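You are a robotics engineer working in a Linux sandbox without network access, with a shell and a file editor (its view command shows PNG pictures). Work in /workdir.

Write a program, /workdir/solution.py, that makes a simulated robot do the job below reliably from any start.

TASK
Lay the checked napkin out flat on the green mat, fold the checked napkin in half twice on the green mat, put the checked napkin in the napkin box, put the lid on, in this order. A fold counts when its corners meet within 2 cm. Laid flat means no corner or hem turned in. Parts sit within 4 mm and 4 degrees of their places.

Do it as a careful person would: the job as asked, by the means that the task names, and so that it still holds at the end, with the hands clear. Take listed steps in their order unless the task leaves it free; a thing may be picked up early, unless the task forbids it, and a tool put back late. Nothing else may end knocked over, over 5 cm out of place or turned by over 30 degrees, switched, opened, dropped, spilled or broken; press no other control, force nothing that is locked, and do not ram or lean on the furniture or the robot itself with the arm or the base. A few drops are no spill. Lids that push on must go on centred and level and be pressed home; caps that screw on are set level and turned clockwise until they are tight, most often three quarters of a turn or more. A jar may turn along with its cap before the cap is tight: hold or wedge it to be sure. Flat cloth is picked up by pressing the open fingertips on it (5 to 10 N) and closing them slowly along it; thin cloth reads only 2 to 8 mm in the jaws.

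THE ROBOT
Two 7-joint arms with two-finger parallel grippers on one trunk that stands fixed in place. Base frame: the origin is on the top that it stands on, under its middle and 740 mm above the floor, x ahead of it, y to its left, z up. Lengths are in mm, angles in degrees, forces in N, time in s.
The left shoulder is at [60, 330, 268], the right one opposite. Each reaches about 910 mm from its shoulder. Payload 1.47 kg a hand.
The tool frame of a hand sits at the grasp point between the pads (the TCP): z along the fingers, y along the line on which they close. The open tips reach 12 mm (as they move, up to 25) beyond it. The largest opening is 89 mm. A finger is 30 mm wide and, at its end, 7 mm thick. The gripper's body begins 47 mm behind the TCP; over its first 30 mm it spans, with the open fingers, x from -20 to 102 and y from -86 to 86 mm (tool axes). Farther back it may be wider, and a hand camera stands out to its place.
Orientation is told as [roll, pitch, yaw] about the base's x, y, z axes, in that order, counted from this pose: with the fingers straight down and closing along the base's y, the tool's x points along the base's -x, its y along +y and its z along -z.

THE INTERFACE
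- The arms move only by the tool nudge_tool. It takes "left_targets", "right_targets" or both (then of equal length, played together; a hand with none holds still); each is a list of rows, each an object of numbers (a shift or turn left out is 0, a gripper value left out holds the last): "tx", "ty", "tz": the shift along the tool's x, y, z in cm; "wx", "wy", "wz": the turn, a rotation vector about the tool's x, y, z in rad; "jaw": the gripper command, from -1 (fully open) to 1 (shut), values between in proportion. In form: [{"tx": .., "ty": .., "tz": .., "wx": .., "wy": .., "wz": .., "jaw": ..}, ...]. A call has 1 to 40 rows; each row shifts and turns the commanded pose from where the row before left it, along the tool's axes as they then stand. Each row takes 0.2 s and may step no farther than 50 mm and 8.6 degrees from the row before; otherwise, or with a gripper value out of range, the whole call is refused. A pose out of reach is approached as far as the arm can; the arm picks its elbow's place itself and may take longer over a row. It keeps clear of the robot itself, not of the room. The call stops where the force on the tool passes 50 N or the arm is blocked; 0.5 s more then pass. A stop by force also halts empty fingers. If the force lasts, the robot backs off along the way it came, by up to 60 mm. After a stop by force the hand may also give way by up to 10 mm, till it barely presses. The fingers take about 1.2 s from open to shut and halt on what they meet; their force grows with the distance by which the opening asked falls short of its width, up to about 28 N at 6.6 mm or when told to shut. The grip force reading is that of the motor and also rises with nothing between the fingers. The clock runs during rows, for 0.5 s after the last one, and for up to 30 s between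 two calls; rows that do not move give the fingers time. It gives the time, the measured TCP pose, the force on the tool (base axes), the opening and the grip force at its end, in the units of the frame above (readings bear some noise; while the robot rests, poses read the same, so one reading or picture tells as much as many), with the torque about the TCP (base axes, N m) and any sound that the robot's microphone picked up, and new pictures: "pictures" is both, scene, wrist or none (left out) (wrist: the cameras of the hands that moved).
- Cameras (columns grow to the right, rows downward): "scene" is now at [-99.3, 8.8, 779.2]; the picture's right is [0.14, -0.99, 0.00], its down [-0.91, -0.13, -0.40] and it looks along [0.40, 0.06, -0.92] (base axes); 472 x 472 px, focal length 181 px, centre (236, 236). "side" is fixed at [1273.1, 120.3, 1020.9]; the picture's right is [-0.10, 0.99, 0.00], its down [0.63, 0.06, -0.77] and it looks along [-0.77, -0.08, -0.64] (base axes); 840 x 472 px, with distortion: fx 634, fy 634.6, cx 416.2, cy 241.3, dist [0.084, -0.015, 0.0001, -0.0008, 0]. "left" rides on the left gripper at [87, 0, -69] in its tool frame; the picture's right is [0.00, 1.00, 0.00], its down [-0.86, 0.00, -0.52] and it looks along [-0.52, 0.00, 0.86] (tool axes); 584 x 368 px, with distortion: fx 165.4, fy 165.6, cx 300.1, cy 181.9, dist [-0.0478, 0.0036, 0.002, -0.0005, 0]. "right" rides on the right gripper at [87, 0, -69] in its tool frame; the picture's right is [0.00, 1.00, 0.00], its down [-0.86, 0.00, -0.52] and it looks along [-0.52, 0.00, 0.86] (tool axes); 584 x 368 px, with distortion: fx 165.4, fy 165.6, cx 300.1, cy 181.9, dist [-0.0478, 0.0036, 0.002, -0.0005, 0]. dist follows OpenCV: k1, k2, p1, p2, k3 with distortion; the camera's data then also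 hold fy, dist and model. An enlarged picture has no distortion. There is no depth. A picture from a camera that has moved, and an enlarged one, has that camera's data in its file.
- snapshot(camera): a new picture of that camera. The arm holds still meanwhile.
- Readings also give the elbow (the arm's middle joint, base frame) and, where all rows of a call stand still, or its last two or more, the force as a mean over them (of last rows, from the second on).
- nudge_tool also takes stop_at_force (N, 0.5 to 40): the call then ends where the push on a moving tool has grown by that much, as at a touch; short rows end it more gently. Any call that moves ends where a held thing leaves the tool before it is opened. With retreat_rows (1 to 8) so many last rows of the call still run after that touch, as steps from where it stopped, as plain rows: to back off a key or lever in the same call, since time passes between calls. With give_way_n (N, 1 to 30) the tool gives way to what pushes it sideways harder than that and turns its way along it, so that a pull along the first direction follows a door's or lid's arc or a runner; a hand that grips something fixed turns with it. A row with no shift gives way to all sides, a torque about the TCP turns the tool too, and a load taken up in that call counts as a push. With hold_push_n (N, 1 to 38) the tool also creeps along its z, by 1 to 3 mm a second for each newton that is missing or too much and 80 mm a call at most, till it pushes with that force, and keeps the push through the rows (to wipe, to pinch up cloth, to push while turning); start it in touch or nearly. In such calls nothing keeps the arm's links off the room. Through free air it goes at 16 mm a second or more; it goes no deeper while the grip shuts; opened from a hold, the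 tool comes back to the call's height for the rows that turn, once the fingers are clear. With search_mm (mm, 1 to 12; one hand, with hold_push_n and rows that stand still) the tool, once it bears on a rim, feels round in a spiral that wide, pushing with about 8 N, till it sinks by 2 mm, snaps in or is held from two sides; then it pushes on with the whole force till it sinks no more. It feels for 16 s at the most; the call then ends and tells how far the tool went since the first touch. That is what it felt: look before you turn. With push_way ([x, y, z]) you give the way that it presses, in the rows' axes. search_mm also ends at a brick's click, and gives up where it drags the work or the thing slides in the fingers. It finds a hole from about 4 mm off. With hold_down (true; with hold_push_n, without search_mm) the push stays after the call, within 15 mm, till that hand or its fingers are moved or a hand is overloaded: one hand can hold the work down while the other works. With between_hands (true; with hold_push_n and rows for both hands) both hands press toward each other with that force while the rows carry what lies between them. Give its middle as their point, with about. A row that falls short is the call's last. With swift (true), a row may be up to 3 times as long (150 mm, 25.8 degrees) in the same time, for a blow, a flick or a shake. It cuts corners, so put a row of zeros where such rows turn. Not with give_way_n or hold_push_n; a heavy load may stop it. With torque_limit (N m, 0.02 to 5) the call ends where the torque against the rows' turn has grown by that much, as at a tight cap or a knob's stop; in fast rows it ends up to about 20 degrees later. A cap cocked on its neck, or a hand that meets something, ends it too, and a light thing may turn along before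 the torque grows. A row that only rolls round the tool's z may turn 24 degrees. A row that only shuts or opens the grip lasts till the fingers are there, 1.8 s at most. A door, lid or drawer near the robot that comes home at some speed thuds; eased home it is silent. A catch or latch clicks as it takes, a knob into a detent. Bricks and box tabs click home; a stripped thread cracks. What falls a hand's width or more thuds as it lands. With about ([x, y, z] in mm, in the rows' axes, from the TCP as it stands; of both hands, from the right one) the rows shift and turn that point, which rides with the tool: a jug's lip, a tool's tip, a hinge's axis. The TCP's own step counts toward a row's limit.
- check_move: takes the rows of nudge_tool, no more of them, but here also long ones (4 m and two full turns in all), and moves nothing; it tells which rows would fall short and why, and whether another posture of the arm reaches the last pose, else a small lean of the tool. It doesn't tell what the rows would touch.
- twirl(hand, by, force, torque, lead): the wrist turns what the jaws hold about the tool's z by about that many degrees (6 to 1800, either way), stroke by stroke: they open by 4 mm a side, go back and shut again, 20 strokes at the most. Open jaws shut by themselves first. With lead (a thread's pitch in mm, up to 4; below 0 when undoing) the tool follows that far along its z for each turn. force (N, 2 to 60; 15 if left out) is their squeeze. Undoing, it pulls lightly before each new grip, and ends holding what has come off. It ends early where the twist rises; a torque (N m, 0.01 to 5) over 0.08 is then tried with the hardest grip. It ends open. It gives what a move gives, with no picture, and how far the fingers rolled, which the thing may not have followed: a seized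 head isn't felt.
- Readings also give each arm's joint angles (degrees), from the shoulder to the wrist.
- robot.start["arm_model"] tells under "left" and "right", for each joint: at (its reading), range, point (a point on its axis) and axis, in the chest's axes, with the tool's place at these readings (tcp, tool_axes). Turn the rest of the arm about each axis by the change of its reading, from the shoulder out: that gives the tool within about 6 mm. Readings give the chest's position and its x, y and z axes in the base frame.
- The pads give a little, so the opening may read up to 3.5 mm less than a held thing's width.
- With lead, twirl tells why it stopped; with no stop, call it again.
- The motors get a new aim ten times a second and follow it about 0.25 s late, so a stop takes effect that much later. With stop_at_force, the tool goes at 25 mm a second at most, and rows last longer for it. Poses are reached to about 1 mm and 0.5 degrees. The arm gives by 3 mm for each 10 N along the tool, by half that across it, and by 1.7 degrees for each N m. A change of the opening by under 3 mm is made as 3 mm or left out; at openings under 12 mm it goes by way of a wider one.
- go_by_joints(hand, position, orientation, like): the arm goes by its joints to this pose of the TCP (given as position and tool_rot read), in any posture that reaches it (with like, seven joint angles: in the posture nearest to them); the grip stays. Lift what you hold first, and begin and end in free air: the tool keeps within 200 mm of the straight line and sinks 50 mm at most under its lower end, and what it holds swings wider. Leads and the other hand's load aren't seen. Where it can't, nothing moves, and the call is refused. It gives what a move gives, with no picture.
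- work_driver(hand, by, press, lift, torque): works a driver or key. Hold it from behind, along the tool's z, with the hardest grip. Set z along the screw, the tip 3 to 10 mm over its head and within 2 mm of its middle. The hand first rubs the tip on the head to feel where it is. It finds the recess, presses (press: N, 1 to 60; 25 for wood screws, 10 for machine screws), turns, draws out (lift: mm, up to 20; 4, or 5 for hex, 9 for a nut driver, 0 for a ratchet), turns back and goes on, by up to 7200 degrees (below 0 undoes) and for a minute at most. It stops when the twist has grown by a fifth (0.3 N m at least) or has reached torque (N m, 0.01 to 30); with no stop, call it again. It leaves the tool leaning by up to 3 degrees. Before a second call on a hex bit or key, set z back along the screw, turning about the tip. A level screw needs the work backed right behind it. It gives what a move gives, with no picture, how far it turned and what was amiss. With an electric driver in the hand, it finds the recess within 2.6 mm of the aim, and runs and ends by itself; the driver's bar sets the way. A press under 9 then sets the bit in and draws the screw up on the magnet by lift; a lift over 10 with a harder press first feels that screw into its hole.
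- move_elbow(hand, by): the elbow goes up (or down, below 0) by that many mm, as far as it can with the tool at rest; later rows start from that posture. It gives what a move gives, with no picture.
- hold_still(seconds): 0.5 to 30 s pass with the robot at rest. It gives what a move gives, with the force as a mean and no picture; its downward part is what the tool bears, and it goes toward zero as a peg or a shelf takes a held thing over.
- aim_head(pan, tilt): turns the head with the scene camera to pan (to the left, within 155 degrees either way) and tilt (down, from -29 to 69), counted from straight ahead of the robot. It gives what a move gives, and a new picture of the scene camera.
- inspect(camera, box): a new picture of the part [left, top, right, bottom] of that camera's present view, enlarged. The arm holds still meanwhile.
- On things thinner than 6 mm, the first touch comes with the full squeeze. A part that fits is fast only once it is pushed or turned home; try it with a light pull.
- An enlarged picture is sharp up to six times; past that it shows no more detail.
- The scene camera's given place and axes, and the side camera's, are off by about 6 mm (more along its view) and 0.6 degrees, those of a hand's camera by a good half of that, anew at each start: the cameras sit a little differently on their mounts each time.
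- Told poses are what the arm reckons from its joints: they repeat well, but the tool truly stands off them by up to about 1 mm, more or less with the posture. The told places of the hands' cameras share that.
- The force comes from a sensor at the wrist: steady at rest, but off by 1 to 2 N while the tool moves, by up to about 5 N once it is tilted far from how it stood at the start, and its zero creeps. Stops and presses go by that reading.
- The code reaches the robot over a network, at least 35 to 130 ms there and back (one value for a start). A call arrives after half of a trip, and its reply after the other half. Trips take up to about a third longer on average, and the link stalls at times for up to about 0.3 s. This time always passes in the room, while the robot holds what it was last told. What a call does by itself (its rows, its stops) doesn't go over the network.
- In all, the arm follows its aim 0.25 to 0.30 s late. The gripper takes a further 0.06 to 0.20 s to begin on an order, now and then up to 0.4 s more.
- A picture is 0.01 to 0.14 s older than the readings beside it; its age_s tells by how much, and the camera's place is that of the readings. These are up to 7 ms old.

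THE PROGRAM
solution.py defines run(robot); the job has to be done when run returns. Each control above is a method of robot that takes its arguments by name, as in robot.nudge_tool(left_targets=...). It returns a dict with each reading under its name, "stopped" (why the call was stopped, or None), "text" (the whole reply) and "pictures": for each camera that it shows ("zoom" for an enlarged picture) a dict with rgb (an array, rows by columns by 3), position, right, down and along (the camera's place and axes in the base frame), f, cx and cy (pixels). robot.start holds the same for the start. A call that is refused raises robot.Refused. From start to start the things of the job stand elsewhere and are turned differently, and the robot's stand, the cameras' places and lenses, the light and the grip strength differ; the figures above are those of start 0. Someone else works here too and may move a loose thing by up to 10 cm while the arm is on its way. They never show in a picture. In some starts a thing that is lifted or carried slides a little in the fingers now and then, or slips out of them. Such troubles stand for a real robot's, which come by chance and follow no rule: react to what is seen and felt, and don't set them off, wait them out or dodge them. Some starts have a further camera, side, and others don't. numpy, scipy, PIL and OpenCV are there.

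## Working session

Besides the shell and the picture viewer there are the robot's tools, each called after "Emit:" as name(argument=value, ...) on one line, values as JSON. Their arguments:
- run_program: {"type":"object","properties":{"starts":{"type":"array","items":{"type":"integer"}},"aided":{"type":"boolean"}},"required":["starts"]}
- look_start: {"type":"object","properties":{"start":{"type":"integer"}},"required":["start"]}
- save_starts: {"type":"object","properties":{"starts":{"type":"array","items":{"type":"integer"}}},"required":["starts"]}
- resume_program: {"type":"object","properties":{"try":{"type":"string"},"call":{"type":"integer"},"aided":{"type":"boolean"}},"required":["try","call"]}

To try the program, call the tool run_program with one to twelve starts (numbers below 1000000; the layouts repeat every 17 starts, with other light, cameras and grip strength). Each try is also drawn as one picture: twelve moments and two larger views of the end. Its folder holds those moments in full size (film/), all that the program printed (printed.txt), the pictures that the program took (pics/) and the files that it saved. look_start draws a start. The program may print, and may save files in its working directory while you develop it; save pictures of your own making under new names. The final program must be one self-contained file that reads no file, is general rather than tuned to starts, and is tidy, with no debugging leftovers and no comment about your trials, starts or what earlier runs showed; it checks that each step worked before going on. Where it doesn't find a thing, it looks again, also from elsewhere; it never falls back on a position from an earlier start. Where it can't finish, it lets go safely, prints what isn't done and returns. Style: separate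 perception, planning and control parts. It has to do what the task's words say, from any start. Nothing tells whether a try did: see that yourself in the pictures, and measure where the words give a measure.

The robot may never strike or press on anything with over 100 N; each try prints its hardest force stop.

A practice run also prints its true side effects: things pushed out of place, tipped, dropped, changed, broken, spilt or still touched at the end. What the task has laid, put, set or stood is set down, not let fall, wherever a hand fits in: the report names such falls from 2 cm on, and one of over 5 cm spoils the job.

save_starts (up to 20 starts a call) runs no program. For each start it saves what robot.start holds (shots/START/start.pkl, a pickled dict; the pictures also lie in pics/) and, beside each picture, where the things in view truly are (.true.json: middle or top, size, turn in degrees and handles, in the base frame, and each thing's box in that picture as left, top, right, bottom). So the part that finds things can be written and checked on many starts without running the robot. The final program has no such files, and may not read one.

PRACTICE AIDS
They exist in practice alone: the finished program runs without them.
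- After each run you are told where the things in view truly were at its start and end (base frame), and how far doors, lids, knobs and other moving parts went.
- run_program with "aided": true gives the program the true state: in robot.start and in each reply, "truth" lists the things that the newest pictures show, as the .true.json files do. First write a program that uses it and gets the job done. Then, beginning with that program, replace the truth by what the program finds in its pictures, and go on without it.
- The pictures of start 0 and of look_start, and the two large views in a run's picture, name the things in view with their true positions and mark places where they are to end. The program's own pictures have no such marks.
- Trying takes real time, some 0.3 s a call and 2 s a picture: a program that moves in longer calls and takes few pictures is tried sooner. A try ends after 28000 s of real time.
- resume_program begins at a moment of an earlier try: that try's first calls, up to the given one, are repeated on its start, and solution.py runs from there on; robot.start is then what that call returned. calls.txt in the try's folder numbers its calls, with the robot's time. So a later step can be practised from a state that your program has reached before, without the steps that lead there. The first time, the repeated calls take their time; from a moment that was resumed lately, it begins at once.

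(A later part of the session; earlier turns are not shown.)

```bash
cd /workdir && wc -l src/*.py && cat src/a_base.py src/b_see.py
```

```text
  108 src/a_base.py
  425 src/b_see.py
  466 src/c_plan.py
  183 src/d_control.py
  345 src/e_job.py
 1527 total
"""Lays a napkin out flat, folds it twice, puts it in its box and puts the lid on.

The file has five parts: geometry, perception, planning, control and the job itself.
Lengths are in mm, angles in degrees, forces in N; places are in the robot's base frame.
"""
import itertools
from dataclasses import dataclass, field, replace

import cv2
import numpy as np
from scipy.optimize import least_squares
from scipy.spatial.transform import Rotation

HANDS = ('left', 'right')
SHOULDER = {'left': np.array([60., 330.]), 'right': np.array([60., -330.])}
UP = np.array([0., 0., 1.])


class Setback(Exception):
    """A step did not work out; it may be tried again after a new look."""


class GiveUp(Exception):
    """The job cannot be finished."""


# ======================================================================================
# Geometry
# ======================================================================================

def length(v):
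    return float(np.linalg.norm(v))


def unit(v):
    return np.asarray(v, float) / max(length(v), 1e-9)


def heading(v):
    return float(np.degrees(np.arctan2(v[1], v[0])))


def way(angle):
    return np.array([np.cos(np.radians(angle)), np.sin(np.radians(angle))])


def left_of(v):
    return np.array([-v[1], v[0]])


def wrap(angle, period=360):
    return (angle + period / 2) % period - period / 2


def turned(v, angle):
    c, s = way(angle)
    return np.asarray(v) @ np.array([[c, s], [-s, c]])


def normal_toward(along, toward):
    """The unit normal of a direction, on the side that `toward` points to."""
    normal = left_of(unit(along))
    return normal if normal @ toward >= 0 else -normal


def at_height(xy, z):
    xy = np.asarray(xy, float)
    return np.concatenate([xy, np.full(xy.shape[:-1] + (1,), float(z))], -1)


def distance_to_segment(points, a, b):
    share = np.clip((points - a) @ (b - a) / max((b - a) @ (b - a), 1e-9), 0, 1)
    return np.linalg.norm(points - a - np.multiply.outer(share, b - a), axis=-1)


def fit_line(points):
    """A point on the line through the points, its way from first to last, and the scatter."""
    middle = points.mean(0)
    along = np.linalg.svd(points - middle, full_matrices=False)[2][0]
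    along = along if along @ (points[-1] - points[0]) >= 0 else -along
    return middle, along, float(np.std((points - middle) @ left_of(along)))


def crossing(point_a, way_a, point_b, way_b):
    steps = np.linalg.lstsq(np.stack([way_a, -way_b], 1), point_b - point_a, rcond=None)[0]
    return point_a + steps[0] * way_a


def gap_between(a, b):
    """How far two convex polygons are apart at least; below zero where they overlap."""
    normals = [left_of(unit(q - p)) for shape in (a, b) for p, q in zip(shape, np.roll(shape, 1, 0))]
    return max(max((a @ n).min() - (b @ n).max(), (b @ n).min() - (a @ n).max()) for n in normals)


@dataclass
class Block:
    """An upright square block: the box, or the lid without its bow."""
    centre: np.ndarray
    yaw: float
    side: float
    top: float
    foot: float = 0.

    def corners(self):
        return self.centre + np.array([way(self.yaw + 45 + 90 * k) for k in range(4)]) * self.side / 2 ** .5

    def vertices(self):
        return np.vstack([at_height(self.corners(), self.foot), at_height(self.corners(), self.top)])


# ======================================================================================
# Perception
# ======================================================================================

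NAPKIN = 308.
BOX = Block(np.zeros(2), 0., side=202., top=40.)
LID = Block(np.zeros(2), 0., side=212., top=24.)


class View:
    """A picture with its camera; `mount` corrects the camera's place and turn in its own axes."""

    def __init__(self, picture, mount=np.zeros(6)):
        axes = np.array([picture[name] for name in ('right', 'down', 'along')], float)
        self.picture = picture
        self.origin = np.asarray(picture['position'], float) + mount[:3] @ axes
        self.axes = Rotation.from_rotvec(mount[3:], degrees=True).as_matrix() @ axes

    def project(self, points):
        lens = self.picture
        x, y, z = np.moveaxis((np.asarray(points, float) - self.origin) @ self.axes.T, -1, 0)
        z = np.where(z > 0.35 * np.hypot(x, y), z, np.nan)
        x, y = x / z, y / z
        k1, k2, p1, p2, k3 = lens.get('dist', np.zeros(5))
        r = x * x + y * y
        gain = 1 + k1 * r + k2 * r ** 2 + k3 * r ** 3
        u = x * gain + 2 * p1 * x * y + p2 * (r + 2 * x * x)
        v = y * gain + p1 * (r + 2 * y * y) + 2 * p2 * x * y
        return np.stack([lens['f'] * u + lens['cx'], lens.get('fy', lens['f']) * v + lens['cy']], -1)

    def colours(self, pixels):
        """The colours at a grid of pixels; black outside the picture."""
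        pixels = np.nan_to_num(pixels, nan=-9).astype(np.float32) - 0.5
        return cv2.remap(self.picture['rgb'].astype(np.float32), pixels[..., 0], pixels[..., 1],
                         cv2.INTER_LINEAR)


class TopView:
    """A picture mapped onto a level plane; rows run along x and columns along y."""

    def __init__(self, view, low, high, z=0., step=1.):
        self.low, self.step = np.asarray(low, float), step
        self.xy = np.stack(np.meshgrid(np.arange(low[0], high[0], step), np.arange(low[1], high[1], step),
                                       indexing='ij'), -1)
        self.rgb = view.colours(view.project(at_height(self.xy, z)))
        self.seen = self.rgb.sum(-1) > 0

    def places(self, contour):
        return self.low + contour.reshape(-1, 2)[:, ::-1] * self.step

    def inside(self, polygon):
        pixels = np.round((polygon - self.low)[:, ::-1] / self.step).astype(np.int32)
        return cv2.fillPoly(np.zeros(self.seen.shape, np.uint8), [pixels], 1) > 0

    def read(self, layer, places):
        index = np.round((places - self.low) / self.step).astype(int)
        index = np.clip(index, 0, np.array(layer.shape[:2]) - 1)
        return layer[index[..., 0], index[..., 1]]


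def greenness(rgb):
    return (rgb[..., 1] - rgb[..., 0]) / (rgb.sum(-1) + 20)


def blueness(rgb):
    return (rgb[..., 2] - np.maximum(rgb[..., 0], rgb[..., 1])) / (rgb.sum(-1) + 20)


def warmth(rgb):
    return (rgb[..., 0] - rgb[..., 2]) / (rgb.sum(-1) + 20)


def is_blue(rgb):
    return (blueness(rgb) > -0.005) & (warmth(rgb) < -0.06)


def is_green(rgb):
    return (greenness(rgb) > 0.05) & (blueness(rgb) < -0.015)


def tidy(mask, operation, size):
    kernel = cv2.getStructuringElement(cv2.MORPH_ELLIPSE, (size, size))
    return cv2.morphologyEx(mask.astype(np.uint8), operation, kernel) > 0


def largest_contour(mask):
    contours = cv2.findContours(mask.astype(np.uint8), cv2.RETR_EXTERNAL, cv2.CHAIN_APPROX_NONE)[0]
    return max(contours, key=cv2.contourArea, default=None)


# ----- mat, box and lid ---------------------------------------------------------------

TABLE_LOW, TABLE_HIGH = (-30, -780), (840, 780)


@dataclass
class Mat:
    low: np.ndarray
    high: np.ndarray

    @property
    def centre(self):
        return (self.low + self.high) / 2

    def margin(self, points):
        """How far the outermost of the points lies inside the mat."""
        return float(min((points - self.low).min(), (self.high - points).min()))


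def find_mat(view):
    top = TopView(view, TABLE_LOW, TABLE_HIGH, step=3.)
    green = tidy(is_green(cv2.GaussianBlur(top.rgb, (0, 0), 1)), cv2.MORPH_OPEN, 3)
    contour = largest_contour(tidy(green, cv2.MORPH_DILATE, 31))
    if contour is None:
        return None
    places = top.xy[green & top.inside(top.places(contour))]
    mat = Mat(np.percentile(places, 0.2, 0) - top.step, np.percentile(places, 99.8, 0) + top.step)
    return mat if min(mat.high - mat.low) > 380 else None


def find_blocks(view):
    """The rough places of the box and the lid, by name, as far as the view shows them."""
    top = TopView(view, TABLE_LOW, TABLE_HIGH, z=LID.top + 6, step=4.)
    blue = is_blue(top.rgb).astype(np.float32)
    best, best_yaw = np.zeros_like(blue), np.zeros_like(blue)
    grid = np.stack(np.meshgrid(*[np.arange(-46, 47) * top.step] * 2, indexing='ij'), -1)
    for yaw in range(0, 90, 3):
        out = np.abs(turned(grid, -yaw)).max(-1)
        rim, around = (out > 84) & (out < 105), (out > 109) & (out < 128)
        pattern = (rim / rim.sum() - 0.5 * around / around.sum()).astype(np.float32)
        match = cv2.filter2D(blue, -1, pattern, borderType=cv2.BORDER_CONSTANT)
        best_yaw[match > best] = yaw
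        best = np.maximum(best, match)
    found = {}
    for _ in range(2):
        peak = np.unravel_index(best.argmax(), best.shape)
        if best[peak] < 0.42:
            break
        centre, yaw = top.xy[peak], float(best_yaw[peak])
        name = 'lid' if has_ribbon(top, centre, yaw) else 'box'
        found.setdefault(name, replace(LID if name == 'lid' else BOX, centre=centre, yaw=yaw))
        best[np.linalg.norm(top.xy - centre, axis=-1) < 190] = 0
    return found


def has_ribbon(top, centre, yaw):
    """Whether a bright cross runs over a blue square."""
    blue = is_blue(top.rgb)
    bright = ~blue & ~is_green(top.rgb) & (top.rgb.sum(-1) > 120)
    runs, offsets = np.arange(30, 80, 4)[:, None, None], np.arange(-28, 29, 4)[None, :, None]
    arms = fields = 0
    for along in (way(yaw + 90 * k) for k in range(4)):
        arms += top.read(bright, centre + runs * along + offsets * left_of(along)).any(1).mean() > 0.7
        fields += top.read(blue, centre + (48 + offsets / 3) * (along + left_of(along))).mean() > 0.7
    return arms >= 3 and fields >= 2


def block_edges(view, block, reach):
    """Where the outline of a blue block runs in a picture, within `reach` mm of where it is expected.

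    Gives, for each find, the two vertices and the share between them, the pixel and its normal.
    """
    vertices = block.vertices()
    foot = view.origin[:2]
    shadow = foot + (vertices[:, :2] - foot) * (view.origin[2] / (view.origin[2] - vertices[:, 2:]))
    hull = cv2.convexHull(shadow.astype(np.float32), returnPoints=False)[:, 0]
    finds = []
    for a, b in zip(hull, np.roll(hull, -1)):
        if a % 4 == b % 4:
            continue
        shares = np.linspace(0.06, 0.94, 30)
        points = vertices[a] + shares[:, None] * (vertices[b] - vertices[a])
        outward = at_height(normal_toward((vertices[b] - vertices[a])[:2], points[15, :2] - block.centre), 0)
        pixels = view.project(points)
        tangent = view.project(points + unit(vertices[b] - vertices[a])) - pixels
        outer = view.project(points + outward) - pixels
        for share, pixel, along, out in zip(shares, pixels, tangent, outer):
            if np.isfinite([pixel, along, out]).all():
                normal = normal_toward(along, out)
                shift = blue_step(view, pixel, normal, max(reach * (out @ normal), 2.))
                if shift is not None:
                    finds.append((a, b, share, *(pixel + shift * normal), *normal))
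    return np.array(finds).reshape(-1, 7)


def blue_step(view, pixel, normal, reach):
    """How many pixels along a normal blue gives way to another colour, or None."""
    steps = np.arange(-reach - 3, reach + 3.01, 0.25)
    rgb = view.colours((pixel + steps[:, None] * normal)[None])[0]
    blue, lit = is_blue(rgb), rgb.sum(-1) > 45
    ends = [i for i in range(10, len(steps) - 11)
            if blue[i - 6:i + 1].all() and not blue[i + 1:i + 9].any() and lit[i + 10]]
    if not ends:
        return None
    i = min(ends, key=lambda k: abs(steps[k]))
    span = rgb[i - 9:i + 10]
    inner, outer = span[:2].mean(0), span[-2:].mean(0)
    mix = (span - inner) @ (outer - inner) / max((outer - inner) @ (outer - inner), 1.)
    return steps[i + 9] + 0.125 - 0.25 * np.clip(mix, 0, 1).sum()


def edge_misfit(view, block, finds):
    vertices = block.vertices()
    a, b = vertices[finds[:, 0].astype(int)], vertices[finds[:, 1].astype(int)]
    pixels = view.project(a + finds[:, 2:3] * (b - a))
    return np.nan_to_num(((pixels - finds[:, 3:5]) * finds[:, 5:7]).sum(1), nan=200.)


def fit_block(pictures, block, mount, calibrate=False, reaches=(30, 12, 5, 3)):
    """Fits a block to its outline in the pictures, and with `calibrate` the camera's mount too.

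    Gives the block and the mount, or None where too little of the outline agrees.
    """
    def unpack(x):
        fitted = replace(block, centre=block.centre + x[:2], yaw=block.yaw + x[2], side=block.side + x[3])
        return fitted, mount + x[4:] if calibrate else mount

    def misfit(x):
        fitted, corrected = unpack(x)
        parts = [edge_misfit(View(p, corrected), fitted, f) for p, f in zip(pictures, finds)]
        return np.concatenate(parts + [x[3:] * prior])

    prior = np.array([1.] + ([0.15] * 3 + [1.5] * 3) * calibrate)
    x = np.zeros(3 + len(prior))
    for reach in reaches:
        fitted, corrected = unpack(x)
        finds = [block_edges(View(p, corrected), fitted, reach) for p in pictures]
        if sum(map(len, finds)) < 30:
            return None
        x = least_squares(misfit, x, loss='soft_l1' if reach > 10 else 'cauchy', f_scale=0.5).x
    agreeing = np.vstack(finds)[np.abs(misfit(x)[:-len(prior)]) < 1.5]
    sides = np.bincount(agreeing[:, 0].astype(int) % 4, minlength=4)
    return unpack(x) if np.sort(sides)[1] >= 6 else None


def clutter(view, polygon, ignored):
    """The share of a patch of the table, outside an ignored one, on which something is seen to stand."""
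    top = TopView(view, polygon.min(0), polygon.max(0), step=5.)
    patch = top.inside(polygon) & ~top.inside(ignored) & (top.rgb.sum(-1) > 200)
    bare = tidy((warmth(top.rgb) > 0.05) | is_green(top.rgb), cv2.MORPH_CLOSE, 3)
    return float((patch & ~bare).sum() / top.inside(polygon).sum())


# ----- napkin -------------------------------------------------------------------------

OUTLINE_STEP = 2.


@dataclass
class Corner:
    """A tip of the cloth's outline; `quality` tells how much it looks like a corner of the napkin."""
    place: np.ndarray
    index: int
    back: np.ndarray
    ahead: np.ndarray
    angle: float
    quality: float

    @property
    def inward(self):
        return unit(self.back + self.ahead)


@dataclass
class Cloth:
    """The napkin from above; its outline runs anticlockwise."""
    top: TopView
    mask: np.ndarray
    outline: np.ndarray
    weave: np.ndarray
    corners: list = field(default_factory=list)

    @property
    def area(self):
        return float(self.mask.sum() * self.top.step ** 2)

    @property
    def centre(self):
        return self.top.xy[self.mask].mean(0)

    def along_outline(self, index, start, stop):
        """The outline from `start` to `stop` mm after the point `index`; before it where negative."""
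        steps = np.arange(start, stop + np.sign(stop - start), np.sign(stop - start) * OUTLINE_STEP)
        return self.outline[(index + np.round(steps / OUTLINE_STEP).astype(int)) % len(self.outline)]

    def covers(self, places):
        return self.top.read(self.mask, np.asarray(places))

    def weave_at(self, place, radius=30):
        near = self.weave[np.linalg.norm(self.top.xy - place, axis=-1) < radius]
        return near.sum() / (np.abs(near).sum() + 1e-6)

    def follows_checks(self, place, along):
        """From 1 where the checks round a place run with a direction to -1 where they run aslant."""
        return float((self.weave_at(place) * np.exp(-4j * np.radians(heading(along)))).real)

    def along_checks(self, place, along):
        """The run of the checks round a place that is nearest to a direction."""
        return turned(along, wrap(np.angle(self.weave_at(place), deg=True) / 4 - heading(along), 90))


def cloth_mask(top, mat):
    """Where the napkin is: told from the mat by its colour, and from the wood by its pale checks."""
    rgb = cv2.GaussianBlur(top.rgb, (0, 0), 0.8)
    depth = np.minimum((top.xy - mat.low).min(-1), (mat.high - top.xy).min(-1))
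    green = is_green(rgb) & (depth > 0)
    if not green.any():
        return np.zeros_like(green)
    limit = 0.3 * np.median(greenness(rgb)[green])
    not_mat = (greenness(rgb) < limit) & (warmth(rgb) > -0.02) & (rgb.sum(-1) > 60)
    mask = not_mat & (depth > 6)
    wood = (depth < -12) & (warmth(rgb) > 0.1)
    if wood.any():
        pale = not_mat & (depth <= 6) & (warmth(rgb) < 0.55 * np.median(warmth(rgb)[wood]))
        pale = tidy(pale, cv2.MORPH_OPEN, 9)
        mask |= tidy(mask | pale, cv2.MORPH_CLOSE, 35) & not_mat & (depth <= 6)
    for shoulder in SHOULDER.values():
        mask &= np.linalg.norm(top.xy - shoulder, axis=-1) > 95
    return tidy(tidy(mask, cv2.MORPH_OPEN, 5), cv2.MORPH_CLOSE, 5)


def find_cloth(view, mat, z=1., window=None):
    top = TopView(view, *(window or (mat.low - 30, mat.high + 30)), z)
    contour = largest_contour(cloth_mask(top, mat))
    if contour is None or cv2.contourArea(contour) < 2500:
        return None
    mask = cv2.drawContours(np.zeros(top.seen.shape, np.uint8), [contour], -1, 1, -1) > 0
    cloth = Cloth(top, mask, even_outline(top.places(contour)), weave_of(top, mask))
    cloth.corners = find_corners(cloth)
    return cloth


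def even_outline(points):
    if np.sum(points[:, 0] * np.roll(points[:, 1], -1) - points[:, 1] * np.roll(points[:, 0], -1)) < 0:
        points = points[::-1]
    points = sum(np.roll(points, k, 0) for k in range(-2, 3)) / 5
    run = np.concatenate([[0], np.cumsum(np.linalg.norm(np.diff(points, axis=0), axis=1))])
    steps = np.arange(0, run[-1], OUTLINE_STEP)
    return np.stack([np.interp(steps, run, points[:, k]) for k in range(2)], 1)


def weave_of(top, mask):
    """The run of the checks at each place: a complex number with four times their heading."""
    shade = cv2.GaussianBlur(np.log(top.rgb[..., 1:].sum(-1) + 20), (0, 0), 1.5)
    slope = cv2.Sobel(shade, cv2.CV_32F, 0, 1) + 1j * cv2.Sobel(shade, cv2.CV_32F, 1, 0)
    inner = tidy(mask, cv2.MORPH_ERODE, 11)
    strength = np.minimum(np.abs(slope), np.percentile(np.abs(slope)[mask], 85)) ** 2
    return inner * strength * np.exp(4j * np.angle(slope))


def find_corners(cloth):
    outline, span = cloth.outline, int(26 / OUTLINE_STEP)
    back, ahead = np.roll(outline, span, 0) - outline, np.roll(outline, -span, 0) - outline
    angles = np.degrees(np.arctan2(back[:, 1], back[:, 0]) - np.arctan2(ahead[:, 1], ahead[:, 0])) % 360
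    sharpest = np.min([np.roll(angles, k) for k in range(-span, span + 1)], 0)
    corners = []
    for index in np.flatnonzero((angles == sharpest) & (angles < 145)):
        (a, way_a, rough_a), (b, way_b, rough_b) = (
            fit_line(cloth.along_outline(index, sign * 6, sign * 42)) for sign in (-1, 1))
        angle = (heading(way_a) - heading(way_b)) % 360
        place = crossing(a, way_a, b, way_b)
        blunt = length(place - outline[index])
        checks = cloth.follows_checks(outline[index] + 32 * unit(way_a + way_b),
                                      turned(unit(way_a + way_b), 45))
        quality = (np.exp(-((angle - 90) / 24) ** 2 - (max(rough_a, rough_b) / 2.5) ** 2 - (blunt / 10) ** 2)
                   * np.clip(0.4 + checks, 0, 1))
        corners.append(Corner(place if blunt < 5 else outline[index], index, way_a, way_b, angle, quality))
    return corners


def outer_square(cloth):
    """The corners, anticlockwise, of the four straight lines that the outline mostly runs along."""
    rough = cv2.boxPoints(cv2.minAreaRect(cloth.outline.astype(np.float32))).astype(float)
    if left_of(rough[1] - rough[0]) @ (rough[2] - rough[1]) < 0:
        rough = rough[::-1]
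    sides = list(zip(rough, np.roll(rough, -1, 0)))
    nearest = np.argmin([distance_to_segment(cloth.outline, a, b) for a, b in sides], 0)
    lines = []
    for k, (a, b) in enumerate(sides):
        points = cloth.outline[nearest == k]
        if len(points) < 10:
            return rough
        line = cv2.fitLine(points.astype(np.float32), cv2.DIST_HUBER, 0, 0.01, 0.01)[:, 0].astype(float)
        lines.append((line[2:], line[:2]))
    return np.array([crossing(*lines[k - 1], *lines[k]) for k in range(4)])


def side_lengths(corners):
    return np.linalg.norm(np.roll(corners, -1, 0) - corners, axis=1)


def flaws(cloth, corners):
    """How far the outline strays from a quadrangle, and how far short it falls of its corners."""
    to_sides = [distance_to_segment(cloth.outline, a, b) for a, b in zip(corners, np.roll(corners, -1, 0))]
    to_corners = np.linalg.norm(cloth.outline[:, None] - corners, axis=-1)
    return float(np.min(to_sides, 0).max()), float(to_corners.min(0).max())


def flat_corners(cloth):
    """The napkin's corners if it lies flat with no corner or hem turned in, else None."""
    corners = outer_square(cloth)
    stray, short = flaws(cloth, corners)
    skew = abs(length(corners[0] - corners[2]) - length(corners[1] - corners[3]))
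    DEV.note('flat?', side_lengths(corners), 'stray', stray, 'short', short, 'skew', skew, 'area', cloth.area ** .5)
    if side_lengths(corners).min() > NAPKIN - 12 and stray < 8 and short < 10 and skew < 22:
        return corners
    return None


def corner_near(cloth, place, inward_a, inward_b):
    """The corner of the outline near a place, where its two edges run roughly along the given ways."""
    near = cloth.outline[np.linalg.norm(cloth.outline - place, axis=1) < 70]
    if len(near) < 20:
        return None
    tip = near[np.argmin(near @ (inward_a + inward_b))]
    lines = []
    for along, across in ((inward_a, inward_b), (inward_b, inward_a)):
        run, off = (cloth.outline - tip) @ along, (cloth.outline - tip) @ across
        points = cloth.outline[(run > 10) & (run < 55) & (np.abs(off) < 0.5 * run + 8)]
        if len(points) < 10:
            return None
        lines += fit_line(points)[:2]
    return crossing(*lines)
```

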